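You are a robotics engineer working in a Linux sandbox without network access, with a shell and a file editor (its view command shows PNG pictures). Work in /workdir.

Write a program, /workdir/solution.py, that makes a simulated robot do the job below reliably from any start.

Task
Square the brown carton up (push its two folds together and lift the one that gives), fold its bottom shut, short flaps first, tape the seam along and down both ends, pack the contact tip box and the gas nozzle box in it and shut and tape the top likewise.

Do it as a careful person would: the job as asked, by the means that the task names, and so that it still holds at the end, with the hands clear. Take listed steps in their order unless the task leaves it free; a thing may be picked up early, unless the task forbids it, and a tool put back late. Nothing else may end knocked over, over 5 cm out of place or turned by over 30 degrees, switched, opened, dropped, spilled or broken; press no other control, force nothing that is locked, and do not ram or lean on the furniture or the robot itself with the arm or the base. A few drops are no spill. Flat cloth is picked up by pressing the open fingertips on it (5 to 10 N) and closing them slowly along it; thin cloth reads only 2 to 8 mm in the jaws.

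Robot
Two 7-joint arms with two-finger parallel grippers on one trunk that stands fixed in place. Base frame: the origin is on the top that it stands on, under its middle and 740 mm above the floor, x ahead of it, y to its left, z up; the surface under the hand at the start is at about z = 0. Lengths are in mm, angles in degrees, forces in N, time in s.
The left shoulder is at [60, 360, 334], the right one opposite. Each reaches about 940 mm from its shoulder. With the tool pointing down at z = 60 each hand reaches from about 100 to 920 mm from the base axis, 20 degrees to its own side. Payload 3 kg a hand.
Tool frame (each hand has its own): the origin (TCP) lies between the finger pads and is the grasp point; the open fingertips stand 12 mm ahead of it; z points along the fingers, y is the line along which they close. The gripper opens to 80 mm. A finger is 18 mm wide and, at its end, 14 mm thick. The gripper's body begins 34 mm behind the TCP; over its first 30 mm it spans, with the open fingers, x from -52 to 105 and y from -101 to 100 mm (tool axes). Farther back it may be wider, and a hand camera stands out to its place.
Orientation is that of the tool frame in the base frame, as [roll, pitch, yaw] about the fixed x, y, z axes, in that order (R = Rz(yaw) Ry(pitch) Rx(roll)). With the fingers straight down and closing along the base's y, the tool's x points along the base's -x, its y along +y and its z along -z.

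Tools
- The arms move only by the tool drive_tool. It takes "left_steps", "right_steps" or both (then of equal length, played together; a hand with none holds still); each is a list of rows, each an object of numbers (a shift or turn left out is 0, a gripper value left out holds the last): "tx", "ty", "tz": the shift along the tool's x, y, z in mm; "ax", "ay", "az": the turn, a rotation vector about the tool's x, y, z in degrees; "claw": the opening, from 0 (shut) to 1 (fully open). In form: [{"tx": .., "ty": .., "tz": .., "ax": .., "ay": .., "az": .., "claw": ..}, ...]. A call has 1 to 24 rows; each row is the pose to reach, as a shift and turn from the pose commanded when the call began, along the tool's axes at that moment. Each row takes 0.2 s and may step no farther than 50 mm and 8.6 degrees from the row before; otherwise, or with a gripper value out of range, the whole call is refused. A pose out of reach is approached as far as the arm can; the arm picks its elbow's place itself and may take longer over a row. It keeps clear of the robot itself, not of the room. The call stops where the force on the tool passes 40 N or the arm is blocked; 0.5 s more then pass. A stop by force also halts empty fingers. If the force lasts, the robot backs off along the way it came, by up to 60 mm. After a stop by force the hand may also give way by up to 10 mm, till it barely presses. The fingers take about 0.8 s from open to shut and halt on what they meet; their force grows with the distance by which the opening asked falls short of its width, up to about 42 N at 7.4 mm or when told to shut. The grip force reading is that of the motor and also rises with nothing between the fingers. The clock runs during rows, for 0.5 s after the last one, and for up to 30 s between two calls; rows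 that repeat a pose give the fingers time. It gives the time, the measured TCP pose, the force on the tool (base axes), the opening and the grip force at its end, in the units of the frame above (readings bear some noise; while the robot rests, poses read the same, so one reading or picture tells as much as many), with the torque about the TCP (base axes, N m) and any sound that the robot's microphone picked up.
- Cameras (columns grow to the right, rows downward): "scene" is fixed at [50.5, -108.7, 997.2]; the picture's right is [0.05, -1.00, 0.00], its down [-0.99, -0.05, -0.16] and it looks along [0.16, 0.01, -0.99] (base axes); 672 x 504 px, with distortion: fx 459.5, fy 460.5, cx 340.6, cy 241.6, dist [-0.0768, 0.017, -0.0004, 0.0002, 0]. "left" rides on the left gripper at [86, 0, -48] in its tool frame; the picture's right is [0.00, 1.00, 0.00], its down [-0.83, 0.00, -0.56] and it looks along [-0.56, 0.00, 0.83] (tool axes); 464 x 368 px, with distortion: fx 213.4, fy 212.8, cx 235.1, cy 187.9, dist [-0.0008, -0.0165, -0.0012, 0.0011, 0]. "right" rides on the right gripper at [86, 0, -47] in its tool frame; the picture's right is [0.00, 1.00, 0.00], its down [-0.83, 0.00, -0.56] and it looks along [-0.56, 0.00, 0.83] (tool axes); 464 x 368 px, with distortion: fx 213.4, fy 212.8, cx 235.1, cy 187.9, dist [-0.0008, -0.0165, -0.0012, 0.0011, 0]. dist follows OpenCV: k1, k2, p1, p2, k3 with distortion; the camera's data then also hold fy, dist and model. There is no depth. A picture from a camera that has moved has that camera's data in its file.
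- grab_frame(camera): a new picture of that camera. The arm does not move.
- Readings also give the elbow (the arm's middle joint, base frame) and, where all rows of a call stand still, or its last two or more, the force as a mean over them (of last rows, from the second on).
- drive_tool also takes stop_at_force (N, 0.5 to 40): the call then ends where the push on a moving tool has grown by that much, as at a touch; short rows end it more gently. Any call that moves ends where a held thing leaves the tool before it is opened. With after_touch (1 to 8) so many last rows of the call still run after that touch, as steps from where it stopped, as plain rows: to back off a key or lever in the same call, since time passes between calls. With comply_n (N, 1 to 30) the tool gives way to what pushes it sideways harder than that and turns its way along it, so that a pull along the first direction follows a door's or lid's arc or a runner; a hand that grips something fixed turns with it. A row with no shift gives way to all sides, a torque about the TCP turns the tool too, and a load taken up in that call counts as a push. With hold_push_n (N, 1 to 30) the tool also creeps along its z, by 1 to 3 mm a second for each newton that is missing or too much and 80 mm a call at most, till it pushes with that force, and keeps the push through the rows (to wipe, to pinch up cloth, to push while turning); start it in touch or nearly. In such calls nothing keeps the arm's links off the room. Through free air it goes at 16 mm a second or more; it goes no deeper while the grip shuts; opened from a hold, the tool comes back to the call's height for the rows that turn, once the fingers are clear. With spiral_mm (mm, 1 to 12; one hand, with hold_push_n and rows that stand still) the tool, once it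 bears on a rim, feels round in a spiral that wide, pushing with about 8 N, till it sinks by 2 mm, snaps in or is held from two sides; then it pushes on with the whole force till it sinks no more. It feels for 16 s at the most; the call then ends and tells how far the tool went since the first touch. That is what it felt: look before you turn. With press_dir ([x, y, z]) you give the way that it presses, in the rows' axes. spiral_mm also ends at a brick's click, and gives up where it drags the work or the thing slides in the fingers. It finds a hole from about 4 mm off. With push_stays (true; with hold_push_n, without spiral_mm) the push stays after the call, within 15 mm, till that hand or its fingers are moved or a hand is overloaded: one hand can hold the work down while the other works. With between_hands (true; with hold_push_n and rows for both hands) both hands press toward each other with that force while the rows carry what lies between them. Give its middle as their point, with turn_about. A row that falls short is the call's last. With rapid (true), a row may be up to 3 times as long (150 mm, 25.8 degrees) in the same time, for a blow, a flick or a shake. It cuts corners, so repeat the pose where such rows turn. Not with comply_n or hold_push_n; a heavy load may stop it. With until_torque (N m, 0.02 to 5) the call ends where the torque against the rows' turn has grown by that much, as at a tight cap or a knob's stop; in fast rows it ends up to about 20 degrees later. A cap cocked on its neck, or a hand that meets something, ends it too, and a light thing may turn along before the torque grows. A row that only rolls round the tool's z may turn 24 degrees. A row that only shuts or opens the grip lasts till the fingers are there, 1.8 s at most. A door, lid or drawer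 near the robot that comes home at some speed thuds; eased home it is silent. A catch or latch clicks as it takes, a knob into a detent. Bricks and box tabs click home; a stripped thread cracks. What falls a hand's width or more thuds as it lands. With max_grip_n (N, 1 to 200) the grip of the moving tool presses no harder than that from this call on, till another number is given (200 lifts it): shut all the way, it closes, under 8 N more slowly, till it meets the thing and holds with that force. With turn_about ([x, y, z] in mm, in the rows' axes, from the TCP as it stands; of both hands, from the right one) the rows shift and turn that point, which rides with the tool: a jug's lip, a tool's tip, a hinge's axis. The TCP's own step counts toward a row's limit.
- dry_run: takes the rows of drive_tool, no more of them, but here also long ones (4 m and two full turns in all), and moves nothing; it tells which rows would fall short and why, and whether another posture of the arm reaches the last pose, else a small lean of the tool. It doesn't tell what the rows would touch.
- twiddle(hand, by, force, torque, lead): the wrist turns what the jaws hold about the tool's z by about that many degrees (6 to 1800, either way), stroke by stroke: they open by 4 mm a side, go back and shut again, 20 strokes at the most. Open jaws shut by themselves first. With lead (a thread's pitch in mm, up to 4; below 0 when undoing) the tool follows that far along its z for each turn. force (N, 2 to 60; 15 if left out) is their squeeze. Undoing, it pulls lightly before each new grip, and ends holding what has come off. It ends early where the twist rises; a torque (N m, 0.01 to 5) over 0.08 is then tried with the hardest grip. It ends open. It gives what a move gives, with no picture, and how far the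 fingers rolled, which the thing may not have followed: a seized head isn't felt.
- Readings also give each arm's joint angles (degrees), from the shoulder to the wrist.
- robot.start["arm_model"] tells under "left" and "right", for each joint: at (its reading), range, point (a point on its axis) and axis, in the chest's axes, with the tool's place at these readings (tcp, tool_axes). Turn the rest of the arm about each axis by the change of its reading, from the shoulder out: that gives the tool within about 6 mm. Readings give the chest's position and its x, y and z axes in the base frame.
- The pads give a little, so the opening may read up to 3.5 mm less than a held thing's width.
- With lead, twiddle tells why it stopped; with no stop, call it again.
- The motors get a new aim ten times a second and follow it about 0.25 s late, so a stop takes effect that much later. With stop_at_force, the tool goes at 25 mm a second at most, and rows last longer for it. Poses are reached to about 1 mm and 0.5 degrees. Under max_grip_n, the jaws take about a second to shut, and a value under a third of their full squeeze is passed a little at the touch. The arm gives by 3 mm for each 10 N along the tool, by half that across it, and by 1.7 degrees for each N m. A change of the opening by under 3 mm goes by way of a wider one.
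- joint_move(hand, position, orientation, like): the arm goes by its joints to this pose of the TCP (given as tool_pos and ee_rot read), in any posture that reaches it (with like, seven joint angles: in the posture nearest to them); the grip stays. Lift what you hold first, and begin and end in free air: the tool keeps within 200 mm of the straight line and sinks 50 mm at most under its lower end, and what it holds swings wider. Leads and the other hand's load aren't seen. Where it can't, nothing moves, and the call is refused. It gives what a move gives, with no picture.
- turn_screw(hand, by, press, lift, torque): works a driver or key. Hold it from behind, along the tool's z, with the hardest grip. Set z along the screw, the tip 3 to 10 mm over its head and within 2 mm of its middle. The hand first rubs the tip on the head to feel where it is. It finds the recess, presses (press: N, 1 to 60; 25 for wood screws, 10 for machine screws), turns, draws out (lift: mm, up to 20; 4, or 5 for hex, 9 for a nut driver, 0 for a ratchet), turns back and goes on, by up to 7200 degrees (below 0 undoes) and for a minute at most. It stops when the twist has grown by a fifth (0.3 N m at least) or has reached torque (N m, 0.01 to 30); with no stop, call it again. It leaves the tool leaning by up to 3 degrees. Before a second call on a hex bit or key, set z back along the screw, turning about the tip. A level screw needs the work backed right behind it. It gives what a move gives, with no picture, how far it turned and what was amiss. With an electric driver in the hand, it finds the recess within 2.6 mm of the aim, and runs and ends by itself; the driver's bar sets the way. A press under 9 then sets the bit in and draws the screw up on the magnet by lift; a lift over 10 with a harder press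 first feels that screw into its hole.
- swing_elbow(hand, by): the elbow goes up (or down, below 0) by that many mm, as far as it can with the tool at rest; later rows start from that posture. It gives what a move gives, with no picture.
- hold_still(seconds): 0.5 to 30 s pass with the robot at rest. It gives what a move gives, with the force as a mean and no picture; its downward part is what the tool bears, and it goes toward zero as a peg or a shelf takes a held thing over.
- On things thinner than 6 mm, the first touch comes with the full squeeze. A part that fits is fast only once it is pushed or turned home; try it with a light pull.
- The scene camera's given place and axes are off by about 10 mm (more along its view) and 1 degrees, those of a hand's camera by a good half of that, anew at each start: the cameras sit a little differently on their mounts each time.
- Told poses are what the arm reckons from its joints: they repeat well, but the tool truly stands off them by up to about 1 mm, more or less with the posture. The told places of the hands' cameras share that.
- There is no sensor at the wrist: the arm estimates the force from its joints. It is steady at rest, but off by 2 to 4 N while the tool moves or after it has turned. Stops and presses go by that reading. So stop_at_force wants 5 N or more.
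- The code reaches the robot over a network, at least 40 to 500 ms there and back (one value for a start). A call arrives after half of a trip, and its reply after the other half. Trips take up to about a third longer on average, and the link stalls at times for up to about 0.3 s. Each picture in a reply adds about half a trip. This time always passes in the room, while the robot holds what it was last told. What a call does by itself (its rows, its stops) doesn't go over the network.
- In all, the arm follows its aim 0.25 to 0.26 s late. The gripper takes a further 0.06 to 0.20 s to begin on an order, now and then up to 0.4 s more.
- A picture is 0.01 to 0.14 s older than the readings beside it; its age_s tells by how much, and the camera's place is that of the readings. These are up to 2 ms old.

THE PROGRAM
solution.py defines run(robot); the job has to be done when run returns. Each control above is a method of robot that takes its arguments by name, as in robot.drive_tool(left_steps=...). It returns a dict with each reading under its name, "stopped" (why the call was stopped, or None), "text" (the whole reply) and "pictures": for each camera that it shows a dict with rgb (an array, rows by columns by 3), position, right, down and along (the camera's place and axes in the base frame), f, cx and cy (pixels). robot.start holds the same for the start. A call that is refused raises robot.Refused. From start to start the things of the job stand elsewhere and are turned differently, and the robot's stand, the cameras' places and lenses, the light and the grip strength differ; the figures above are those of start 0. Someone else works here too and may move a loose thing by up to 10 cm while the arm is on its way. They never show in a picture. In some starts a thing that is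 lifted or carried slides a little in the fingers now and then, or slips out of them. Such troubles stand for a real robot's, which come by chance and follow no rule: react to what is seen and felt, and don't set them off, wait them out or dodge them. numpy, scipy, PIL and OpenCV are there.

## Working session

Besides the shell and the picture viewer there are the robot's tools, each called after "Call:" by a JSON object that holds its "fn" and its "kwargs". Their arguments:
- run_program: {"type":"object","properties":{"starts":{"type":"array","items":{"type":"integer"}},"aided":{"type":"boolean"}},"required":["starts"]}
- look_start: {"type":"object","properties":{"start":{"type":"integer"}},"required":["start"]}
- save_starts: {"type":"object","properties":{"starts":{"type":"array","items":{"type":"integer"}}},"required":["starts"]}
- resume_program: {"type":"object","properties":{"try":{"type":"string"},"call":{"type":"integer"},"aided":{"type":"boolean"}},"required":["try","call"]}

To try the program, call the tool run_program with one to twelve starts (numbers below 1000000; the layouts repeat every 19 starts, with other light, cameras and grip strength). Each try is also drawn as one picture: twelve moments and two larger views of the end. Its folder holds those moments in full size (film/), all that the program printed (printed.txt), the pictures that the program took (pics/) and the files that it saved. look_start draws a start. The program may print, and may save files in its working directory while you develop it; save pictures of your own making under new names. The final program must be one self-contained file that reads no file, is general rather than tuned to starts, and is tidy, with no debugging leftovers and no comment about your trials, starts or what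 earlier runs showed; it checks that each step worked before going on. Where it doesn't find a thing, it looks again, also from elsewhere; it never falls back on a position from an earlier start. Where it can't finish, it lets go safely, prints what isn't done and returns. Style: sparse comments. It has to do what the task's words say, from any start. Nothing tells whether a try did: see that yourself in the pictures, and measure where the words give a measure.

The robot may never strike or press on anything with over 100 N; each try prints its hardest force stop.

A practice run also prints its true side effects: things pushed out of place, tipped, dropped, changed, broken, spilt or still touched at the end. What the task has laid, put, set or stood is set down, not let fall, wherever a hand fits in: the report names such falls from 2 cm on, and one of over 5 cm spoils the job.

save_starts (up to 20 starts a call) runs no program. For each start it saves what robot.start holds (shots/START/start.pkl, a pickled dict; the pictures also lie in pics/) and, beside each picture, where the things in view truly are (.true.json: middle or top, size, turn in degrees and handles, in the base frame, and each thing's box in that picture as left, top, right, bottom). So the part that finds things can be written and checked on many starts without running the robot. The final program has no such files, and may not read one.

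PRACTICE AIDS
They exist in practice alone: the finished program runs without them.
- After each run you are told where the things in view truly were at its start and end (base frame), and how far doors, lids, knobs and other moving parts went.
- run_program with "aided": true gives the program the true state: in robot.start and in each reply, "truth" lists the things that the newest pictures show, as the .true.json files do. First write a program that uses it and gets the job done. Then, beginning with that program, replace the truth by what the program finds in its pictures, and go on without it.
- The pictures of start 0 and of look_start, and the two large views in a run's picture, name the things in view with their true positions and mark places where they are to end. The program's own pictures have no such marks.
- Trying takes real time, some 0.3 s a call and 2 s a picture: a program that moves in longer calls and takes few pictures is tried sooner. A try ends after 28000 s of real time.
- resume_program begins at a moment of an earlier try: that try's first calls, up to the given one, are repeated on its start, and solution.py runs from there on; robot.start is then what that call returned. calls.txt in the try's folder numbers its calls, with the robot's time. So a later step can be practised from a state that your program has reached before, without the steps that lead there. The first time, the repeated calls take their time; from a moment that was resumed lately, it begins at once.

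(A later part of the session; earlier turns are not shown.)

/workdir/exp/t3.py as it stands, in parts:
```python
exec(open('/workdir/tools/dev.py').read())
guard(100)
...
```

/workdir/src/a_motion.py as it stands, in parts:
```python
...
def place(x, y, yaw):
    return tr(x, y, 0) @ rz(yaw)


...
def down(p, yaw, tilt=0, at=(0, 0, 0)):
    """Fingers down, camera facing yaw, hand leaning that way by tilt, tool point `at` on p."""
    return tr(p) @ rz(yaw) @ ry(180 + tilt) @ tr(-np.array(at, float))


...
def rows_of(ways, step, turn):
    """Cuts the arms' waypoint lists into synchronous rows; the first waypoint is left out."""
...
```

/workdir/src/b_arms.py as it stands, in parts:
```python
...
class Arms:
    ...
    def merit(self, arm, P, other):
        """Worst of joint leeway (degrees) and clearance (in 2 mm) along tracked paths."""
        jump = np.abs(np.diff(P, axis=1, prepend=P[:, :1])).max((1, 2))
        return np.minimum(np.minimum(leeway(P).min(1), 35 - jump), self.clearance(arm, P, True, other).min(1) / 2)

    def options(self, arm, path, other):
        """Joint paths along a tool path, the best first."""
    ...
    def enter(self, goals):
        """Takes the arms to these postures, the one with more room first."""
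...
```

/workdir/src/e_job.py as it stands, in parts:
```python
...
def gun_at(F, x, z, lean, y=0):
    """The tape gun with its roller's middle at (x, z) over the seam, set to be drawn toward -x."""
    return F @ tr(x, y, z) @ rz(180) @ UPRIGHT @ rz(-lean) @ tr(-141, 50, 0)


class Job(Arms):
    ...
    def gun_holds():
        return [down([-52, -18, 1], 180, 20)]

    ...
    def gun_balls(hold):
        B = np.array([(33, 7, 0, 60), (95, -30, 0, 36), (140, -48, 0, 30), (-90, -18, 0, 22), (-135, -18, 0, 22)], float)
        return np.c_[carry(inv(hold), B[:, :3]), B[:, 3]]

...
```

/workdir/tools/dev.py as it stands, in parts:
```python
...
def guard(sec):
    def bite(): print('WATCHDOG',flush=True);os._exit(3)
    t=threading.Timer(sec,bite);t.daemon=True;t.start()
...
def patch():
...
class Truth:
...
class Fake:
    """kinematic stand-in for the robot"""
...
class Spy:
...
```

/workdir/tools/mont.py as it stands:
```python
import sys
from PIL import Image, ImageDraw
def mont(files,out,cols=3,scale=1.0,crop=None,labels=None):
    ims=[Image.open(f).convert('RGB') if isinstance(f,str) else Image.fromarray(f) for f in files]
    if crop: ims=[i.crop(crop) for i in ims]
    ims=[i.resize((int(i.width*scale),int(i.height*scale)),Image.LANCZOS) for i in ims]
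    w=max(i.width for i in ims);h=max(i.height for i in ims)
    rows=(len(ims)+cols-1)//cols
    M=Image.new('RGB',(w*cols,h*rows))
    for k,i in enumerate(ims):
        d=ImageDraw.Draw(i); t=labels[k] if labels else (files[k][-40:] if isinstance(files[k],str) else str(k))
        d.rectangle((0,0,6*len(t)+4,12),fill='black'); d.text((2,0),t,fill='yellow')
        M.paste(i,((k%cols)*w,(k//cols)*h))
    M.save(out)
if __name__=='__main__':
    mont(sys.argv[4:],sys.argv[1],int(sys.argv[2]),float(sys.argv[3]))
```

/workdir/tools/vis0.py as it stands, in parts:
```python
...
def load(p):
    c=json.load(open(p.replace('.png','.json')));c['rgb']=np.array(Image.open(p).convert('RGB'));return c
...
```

View /workdir/v/a.png

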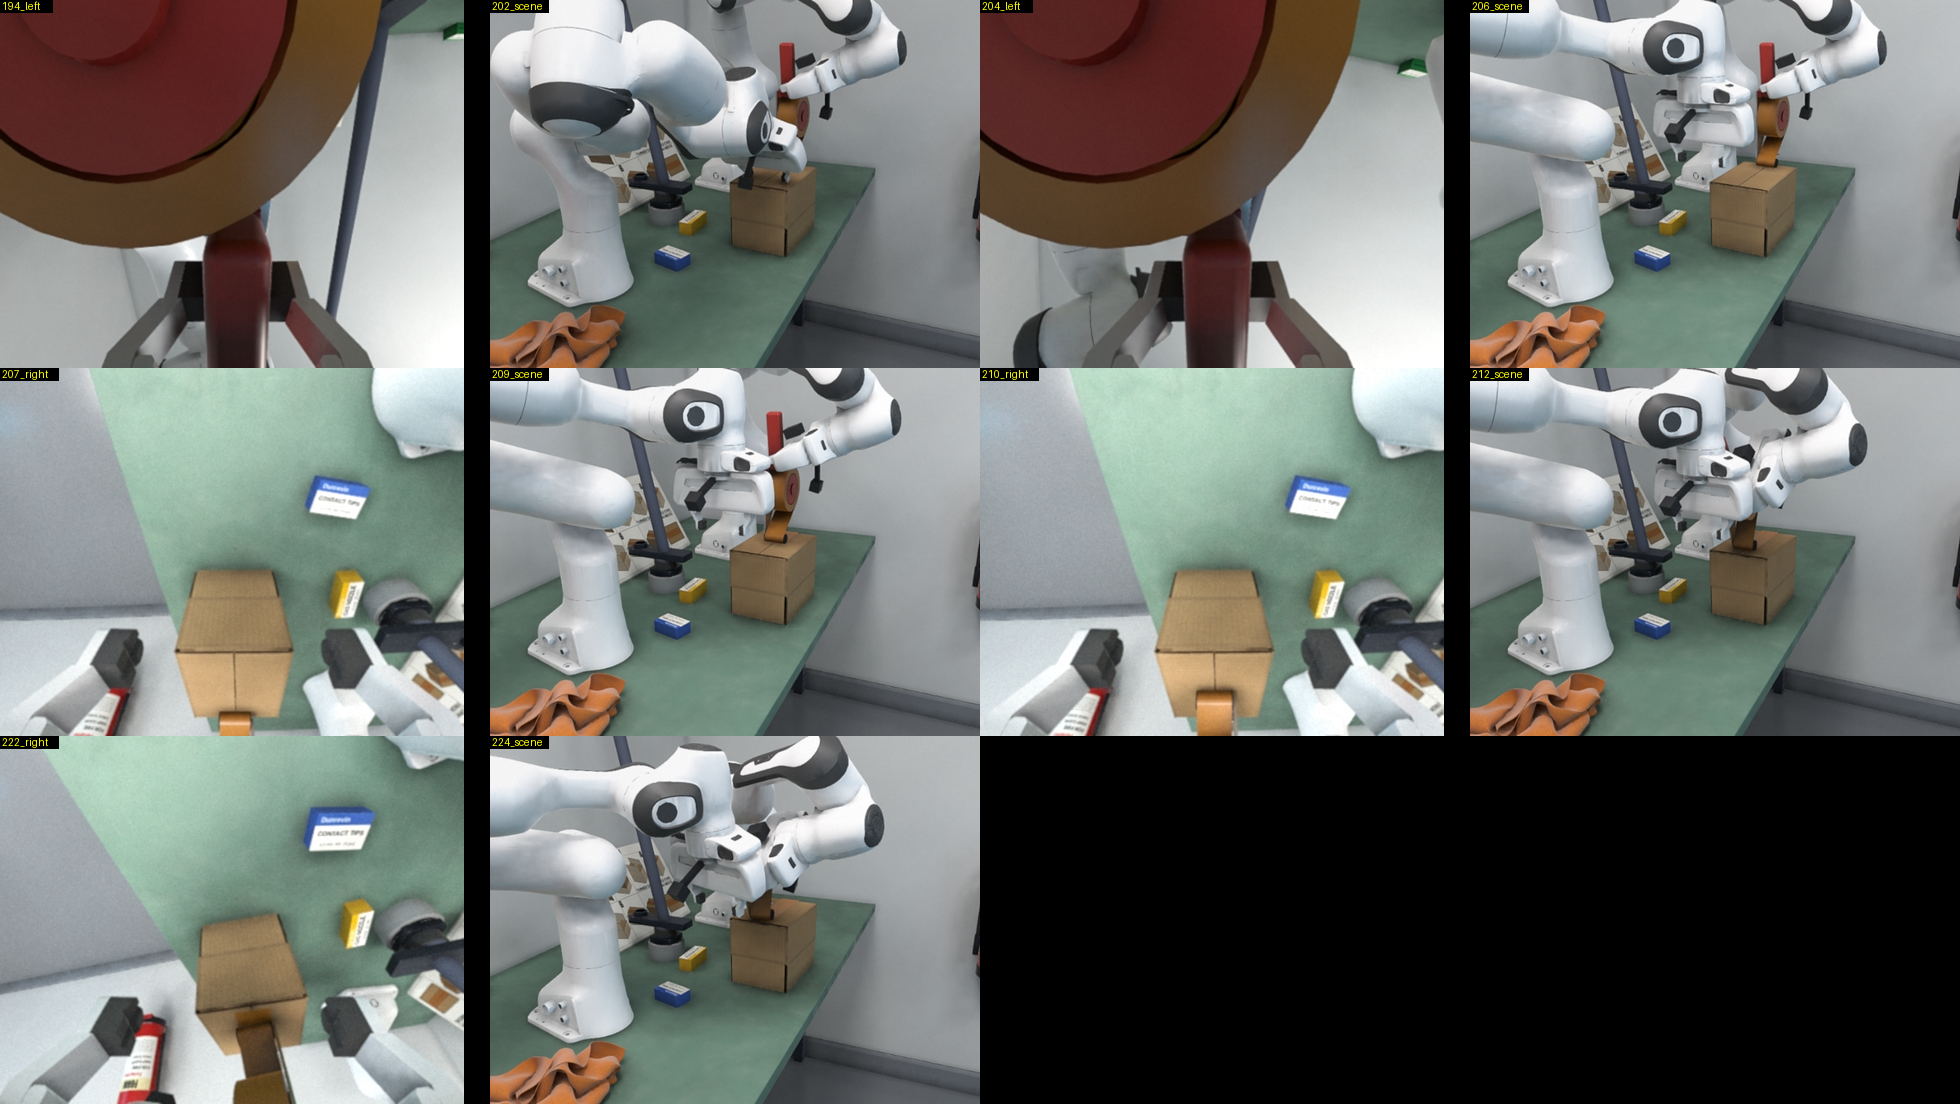

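```bash
cd /workdir; sed -n 156,166p runs/034_start7/calls.txt | tr '\n' ';'; cat > solution.py <<'E'
exec(open('/workdir/tools/dev.py').read())
def run(robot):
    guard(400);patch();j=Job(Spy(robot));t=Truth(robot)
    j.bounds=np.array([[-150,-700],[900,690.]])
    F=place(312.5,12.5,87)@tr(0,0,162)
    arm,holder='left','right'
    hold=j.gun_holds()[0]
    j.load[arm]=j.gun_balls(hold)
    j.things['carton']=(F@tr(0,0,-80),np.array([104,74,82]))
    g=lambda *a:gun_at(F,*a)@hold
    h=lambda z,x=-45:F@down([x,0,z+4.5],0,-30,TIP)
    D=j.drive
    j.aim[arm]=g(75,11.5,80)
    D(right=[h(40,-60),h(80,-120)],step=20)
    j.enter({holder:np.array([-50,-15,0,125,0,70,-5.])})
    D(left=g(0,11.5,80),step=8)
    D(left=g(-95,11.5,45),step=8,turn=3);t('scene')
    D(left=[g(-104-10*cos(a),2+10*sin(a),40) for a in(90,60,30,0)],step=3);t('scene')
    D(left=g(-114,-20,40),step=5);t('scene')
    D(left=g(-114,-48,40),step=5);t('scene')
    D(left=g(-114,-48,55),turn=3);t('scene')
    D(left=g(-114,-48,70),turn=3);t('scene')
    D(left=g(-150,-20,65),step=8);t('scene')
    D(left=g(-150,80,65),step=15);t('scene')
E
```

```text
156 252.1 s drive_tool;157 253.7 s drive_tool;158 255.4 s drive_tool;159 258.2 s drive_tool;160 263.1 s drive_tool;161 265.0 s drive_tool;162 265.3 s grab_frame;163 265.7 s grab_frame;164 266.0 s grab_frame;165 270.8 s drive_tool;166 271.0 s grab_frame;
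```

Call:
{"fn": "resume_program", "kwargs": {"try": "034_start7", "call": 164, "aided": true}}

```text
start 7: the program ran to its end; ended at 302 s after 21 calls; force stops 0; side effects: tape gun is still touched; picture: runs/035_start7/film.png
truly, at the start (base frame, mm): contact tip box middle [154.0, -220.0, 14.0], turned 167.0 degrees; brown carton inside top [196.0, 168.0, 74.0], turned 21.0 degrees; gas nozzle box middle [101.0, -29.0, 18.0], turned -88.0 degrees; red tape gun middle [246.0, 475.0, 29.0], turned 180.0 degrees; brown carton back top flap middle [283.0, 331.0, 11.0], turned to 0.0 degrees (shut 90.0, open 0.0); brown carton back wall middle [312.0, 255.0, 11.0], turned to 178.0 degrees (shut 90.0, open 0.0); brown carton front top flap middle [152.0, 280.0, 2.0], turned to 0.0 degrees (shut 90.0, open 0.0); brown carton right bottom flap middle [368.0, 194.0, 4.0], turned to -0.0 degrees (shut 90.0, open 0.0); brown carton left top flap middle [126.0, 266.0, 8.0], turned to 0.0 degrees (shut 90.0, open 0.0); brown carton back bottom flap middle [342.0, 180.0, 11.0], turned to 0.0 degrees (shut 90.0, open 0.0); brown carton left wall middle [154.0, 194.0, 8.0], turned to 2.0 degrees (shut 90.0, open 0.0)
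truly, at the end (base frame, mm): brown carton middle [386.0, 24.0, 117.0], turned 88.0 degrees; contact tip box middle [154.0, -220.0, 14.0], turned 167.0 degrees; brown carton inside top [314.0, 27.0, 156.0], turned 88.0 degrees; gas nozzle box middle [101.0, -29.0, 18.0], turned -88.0 degrees; red tape gun middle [305.0, -154.0, 392.0], turned 87.0 degrees; brown carton left bottom flap middle [312.0, -39.0, 158.0], turned to 90.0 degrees (shut 90.0, open 0.0); brown carton left wall middle [310.0, -75.0, 117.0], turned to 89.8 degrees (shut 90.0, open 0.0); brown carton back bottom flap middle [278.0, 28.0, 162.0], turned to 90.3 degrees (shut 90.0, open 0.0); brown carton front bottom flap middle [350.0, 26.0, 162.0], turned to 90.3 degrees (shut 90.0, open 0.0); brown carton back wall middle [242.0, 30.0, 117.0], turned to 90.2 degrees (shut 90.0, open 0.0); blanket weight middle [294.0, -793.0, 23.0], turned 90.0 degrees; brown carton left top flap middle [310.0, -75.0, 39.0], turned to -0.0 degrees (shut 90.0, open 0.0); blanket weight middle [221.0, -785.0, 23.0], turned 90.0 degrees; blanket weight middle [149.0, -793.0, 23.0], turned 90.0 degrees
truly, parts that move: brown carton back top flap turns from 90 (shut) to 0 (open) degrees: 0 at the start, 0 to 1.1 on the way, 0.7 at the end; brown carton back wall turns from 90 (shut) to 0 (open) degrees: 178 at the start, 90.1 to 178 on the way, 90.2 at the end; brown carton front top flap turns from 90 (shut) to 0 (open) degrees: 0 at the start, 0 to 1 on the way, 1 at the end; brown carton right bottom flap turns from 90 (shut) to 0 (open) degrees: -0 at the start, -0 to -0 on the way, -0 at the end; brown carton left top flap turns from 90 (shut) to 0 (open) degrees: 0 at the start, 0 to 0 on the way, -0 at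 the end; brown carton back bottom flap turns from 90 (shut) to 0 (open) degrees: 0 at the start, 0 to 90.3 on the way, 90.3 at the end; brown carton left wall turns from 90 (shut) to 0 (open) degrees: 2 at the start, 2 to 89.9 on the way, 89.8 at the end; brown carton left bottom flap turns from 90 (shut) to 0 (open) degrees: 89.6 at the start, 89.6 to 90 on the way, 90 at the end
269 r p[ 305 -113  248] lag[-1.   0.3 -8.6] 0.7d F[-3  2 -3] w80 q[-95  59 114 172 -53  34 -16] 
278 l p[315  11 371] lag[1.5 0.1 2.2] 0.3d F[1 1 6] w22 q[ -91  -27  118  101   44  136 -151]  heard:rip, rip
285 l p[ 304 -196  333] lag[1.4 0.2 0.8] 0.6d F[1 4 0] w22 q[-113  -63  138   43   84  150  -85]  heard:rip
   T: back bot=90; back top=1; front bot=90; front top=1; left bot=90; left wall=90; K[313.  12. 116.] x[0.05, 1.0, 0.0] y[-0.0, 0.0, -1.0]
288 FAIL l p[ 303 -211  327] lag[0. 0. 0.] 0.0d F[ 0  3 -4] w22 q[-121  -72  145   25   92  149  -69] 
   T: back bot=90; back top=1; front bot=90; front top=1; left bot=90; left wall=90; K[313.  14. 117.] x[0.05, 1.0, -0.0] y[0.0, -0.0, -1.0]
290 FAIL l p[ 301 -214  316] lag[0. 0. 0.] 0.0d F[ 2  3 -3] w22 q[-120  -73  141   25   94  148  -70] 
   T: back bot=90; back top=1; front bot=90; front top=1; left bot=90; left wall=90; K[313.  24. 117.] x[0.04, 1.0, 0.0] y[0.0, 0.0, -1.0]
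292 FAIL l p[ 299 -216  302] lag[0. 0. 0.] 0.0d F[ 2  2 -2] w22 q[-120  -75  138   24   98  148  -70] 
   T: back bot=90; back top=1; front bot=90; front top=1; left bot=90; left wall=90; K[313.  24. 117.] x[0.04, 1.0, 0.0] y[0.0, 0.0, -1.0]
294 l p[ 304 -186  290] lag[ 0.8 -0.5 -0.7] 0.7d F[ 1  1 -4] w22 q[ -98  -84   88   57  127  166 -101] 
   T: back bot=90; back top=1; front bot=90; front top=1; left bot=90; left wall=90; K[314.  27. 117.] x[0.04, 1.0, 0.0] y[-0.0, 0.0, -1.0]
296 l p[ 306 -138  306] lag[ 0.7 -0.3  0.2] 0.8d F[ 2  1 -4] w22 q[ -89  -84   82   75  111  170 -132] 
   T: back bot=90; back top=1; front bot=90; front top=1; left bot=90; left wall=90; K[314.  27. 117.] x[0.04, 1.0, -0.0] y[-0.0, -0.0, -1.0]
299 l p[ 304 -190  330] lag[ 1.3 -0.3 -0.1] 0.5d F[ 1  2 -6] w22 q[ -97  -75   95   58  115  161 -111] 
   T: back bot=90; back top=1; front bot=90; front top=1; left bot=90; left wall=90; K[314.  27. 117.] x[0.04, 1.0, -0.0] y[-0.0, -0.0, -1.0]
301 l p[ 304 -192  430] lag[ 0.7 -1.7  0.1] 0.6d F[ 2  2 -4] w22 q[-104  -65  102   48  120  160  -93]  heard:snap
   T: back bot=90; front bot=90; left bot=90; left wall=90; K[314.  27. 117.] x[0.04, 1.0, 0.0] y[0.0, 0.0, -1.0]
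```

```bash
cd /workdir; python3 - <<'E'
import sys,glob;sys.path.insert(0,'tools')
from mont import mont
from PIL import Image
import numpy as np
f=sorted(glob.glob('runs/035*/pics/*scene.png'))[-8:]
mont([np.array(Image.open(x).convert('RGB').crop((290,130,490,370)).resize((480,576),Image.LANCZOS)) for x in f],'v/a.png',4,1.0,labels=[x[-13:] for x in f])
E
```

```text
(no output)
```

View /workdir/v/a.png

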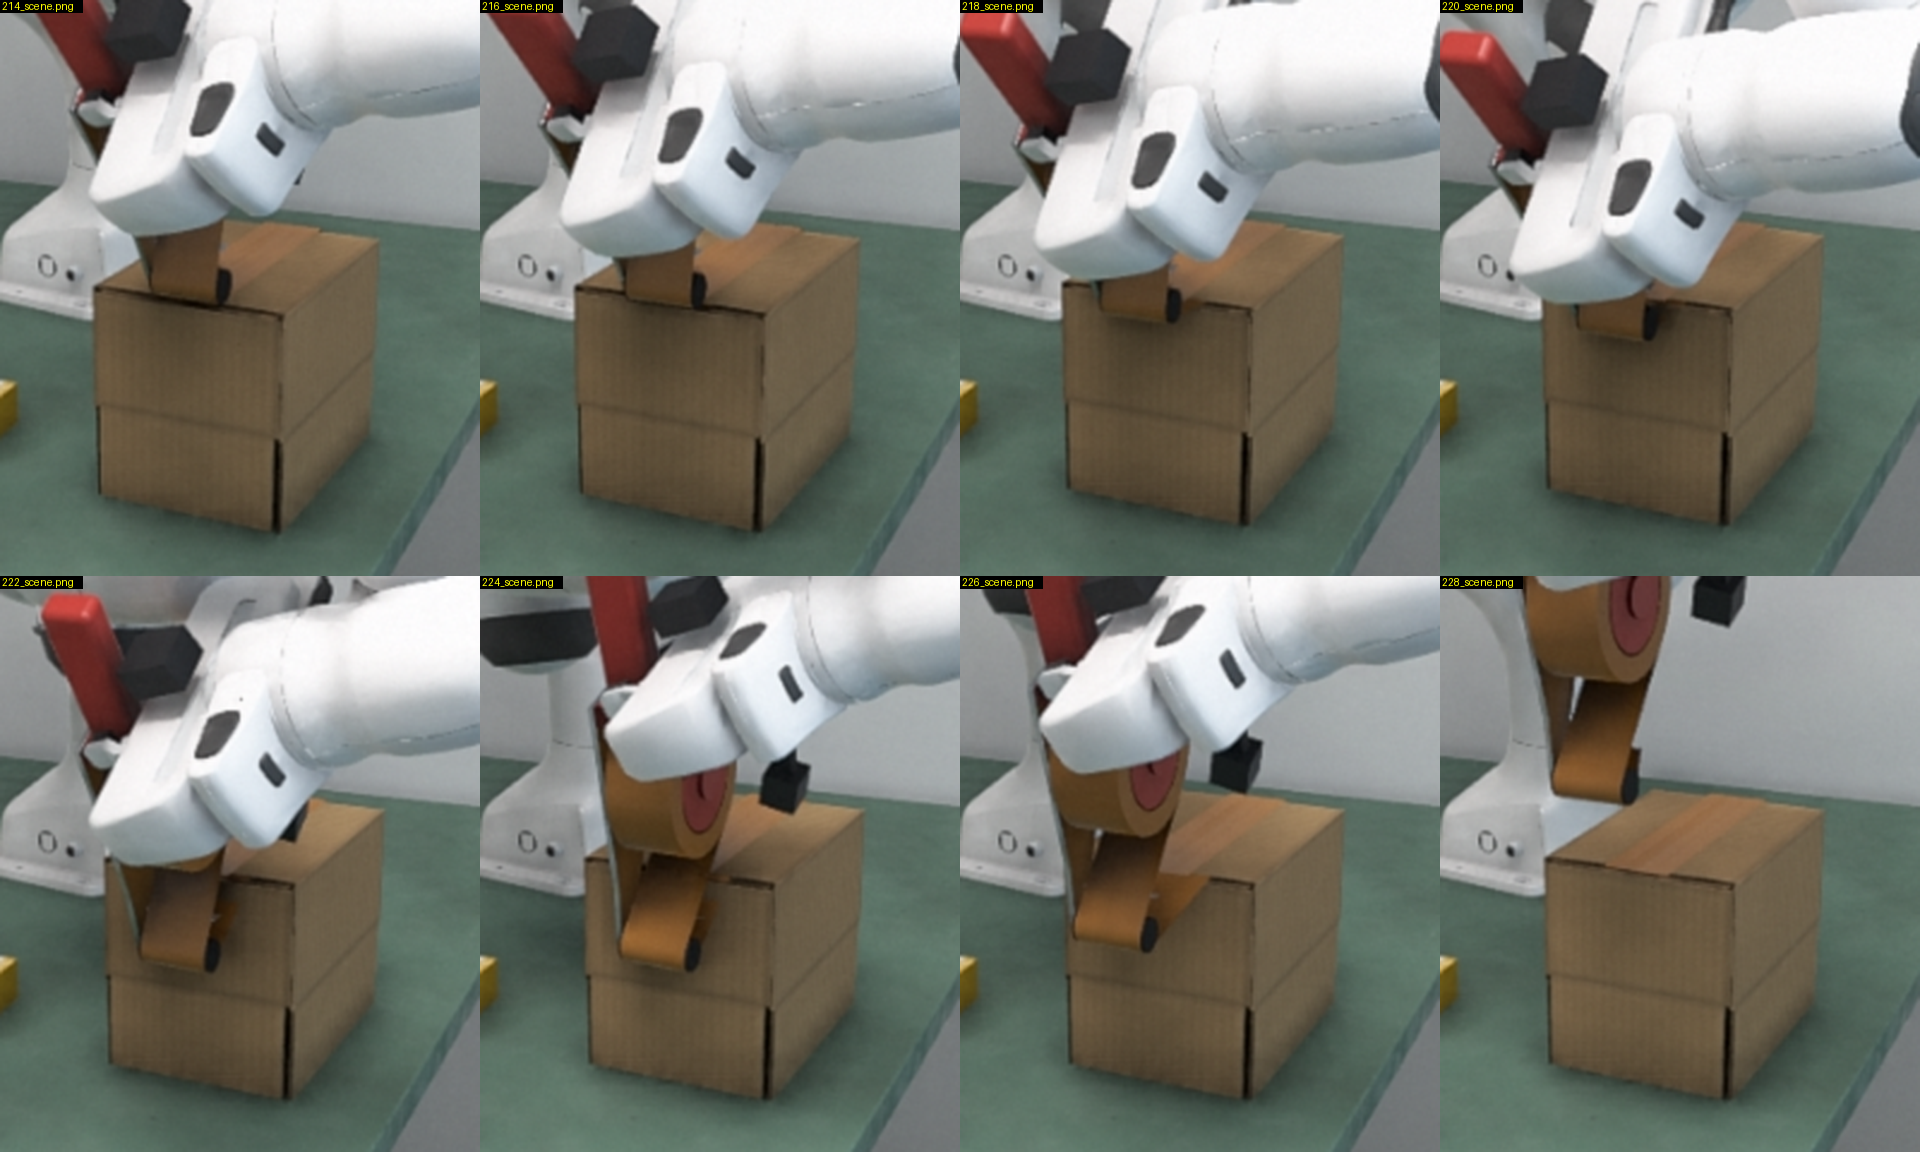

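```bash
cd /workdir
cat > exp/s1.py <<'E'
exec(open('/workdir/tools/dev.py').read())
guard(500)
f=Fake(7);j=Job(f)
hold=j.gun_holds()[0]
WEDGE=(tr(509,-235,128)@ry(36.2),np.array([5,305,160]))
def gunway(F):
    g=lambda *a:gun_at(F,*a)@hold
    return [g(170,-30,95),g(110,-48,95),g(110,0,95),g(75,12,80),g(-30,12,75),g(-104,12,45),g(-114,0,40),g(-114,-48,40),g(-120,-45,62),g(-150,60,65)]
for arm in ARMS:
    j.load[arm]=j.gun_balls(hold)
    j.room={} if arm=='left' else {'leaf':WEDGE}
    j.bounds=np.array([[-150,-700],[900 if arm=='left' else 750,690.]])
    for yaw in((60,75,90,105,120,150,180) if arm=='left' else (0,30,60,75,90,105,120)):
        o=[]
        for x,y in((280,-80),(280,0),(280,80),(320,-80),(320,0),(320,80)):
            v=[]
            for z in(162,94):
                F=place(x,y,yaw)@tr(0,0,z);w=gunway(F)
                val,P=j.options(arm,rows_of({arm:w[:1]+w},30,9)[arm],False)
                v.append(j.merit(arm,P,False).max() if len(P) else -99)
            o.append('(%d,%d):%3.0f/%3.0f'%(x,y,*v))
        print(arm,yaw,*o)
E
python3 exp/s1.py
```

```text
left 60 (280,-80):-144/-45 (280,0):  5/  5 (280,80): 28/ 29 (320,-80):-551/-135 (320,0): 15/-20 (320,80): 28/ 28
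left 75 (280,-80):-115/-124 (280,0): 21/  2 (280,80): 27/ 27 (320,-80):-247/-196 (320,0):-23/ -9 (320,80): 27/ 26
left 90 (280,-80):-63/-187 (280,0):  3/ -2 (280,80): 26/ 26 (320,-80):-101/-82 (320,0):-19/-20 (320,80): 25/ 24
left 105 (280,-80):-43/-43 (280,0): 21/ 19 (280,80): 19/ 19 (320,-80):-56/-76 (320,0): 16/ 14 (320,80): 25/ 24
left 120 (280,-80):  9/ -8 (280,0):  8/ 11 (280,80): -2/ -2 (320,-80):-53/ -7 (320,0): 20/ 18 (320,80): 15/ 15
left 150 (280,-80):-309/-64 (280,0):-81/-90 (280,80):-99/-99 (320,-80):-182/-174 (320,0):-73/-97 (320,80):-99/-99
left 180 (280,-80): -5/-16 (280,0): -3/-99 (280,80):-99/-99 (320,-80):  5/-30 (320,0):  3/-99 (320,80):-99/-99
right 0 (280,-80):-36/-72 (280,0):-11/-76 (280,80):-17/-49 (320,-80):-83/-76 (320,0):-75/-76 (320,80):-86/-72
right 30 (280,-80):-53/-99 (280,0):-114/-88 (280,80):-11/-23 (320,-80):-30/-99 (320,0):-101/-99 (320,80):-10/-16
right 60 (280,-80):-11/-11 (280,0): -8/ -3 (280,80): -8/ -4 (320,-80):  0/  1 (320,0):  3/ -8 (320,80):  6/ -4
right 75 (280,-80): 17/ 14 (280,0):  1/ 14 (280,80): 10/ 10 (320,-80): 13/ -0 (320,0): 19/ -8 (320,80):  2/ -2
right 90 (280,-80):  1/  9 (280,0):  3/  9 (280,80): 20/  9 (320,-80):  4/ -7 (320,0): 14/ -7 (320,80):-99/-99
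right 105 (280,-80):  6/-20 (280,0):  6/-20 (280,80):-99/-99 (320,-80):  1/-22 (320,0):  1/-22 (320,80):-99/-99
right 120 (280,-80): -1/-27 (280,0): -1/-27 (280,80):-99/-99 (320,-80): -3/-25 (320,0): -3/-25 (320,80):-99/-99
```

```bash
cd /workdir; ls; wc -l src/*.py tools/*.py
```

```text
exp
pics
runs
shots
solution.py
src
start0
tools
v
  221 src/a_motion.py
  242 src/b_arms.py
   93 src/e_job.py
    8 tools/chk.py
  113 tools/dev.py
   70 tools/kin.py
   14 tools/last.py
   14 tools/lib0.py
   88 tools/lib1.py
   16 tools/mont.py
   45 tools/plan.py
   47 tools/rob.py
   27 tools/vis0.py
  998 total
```

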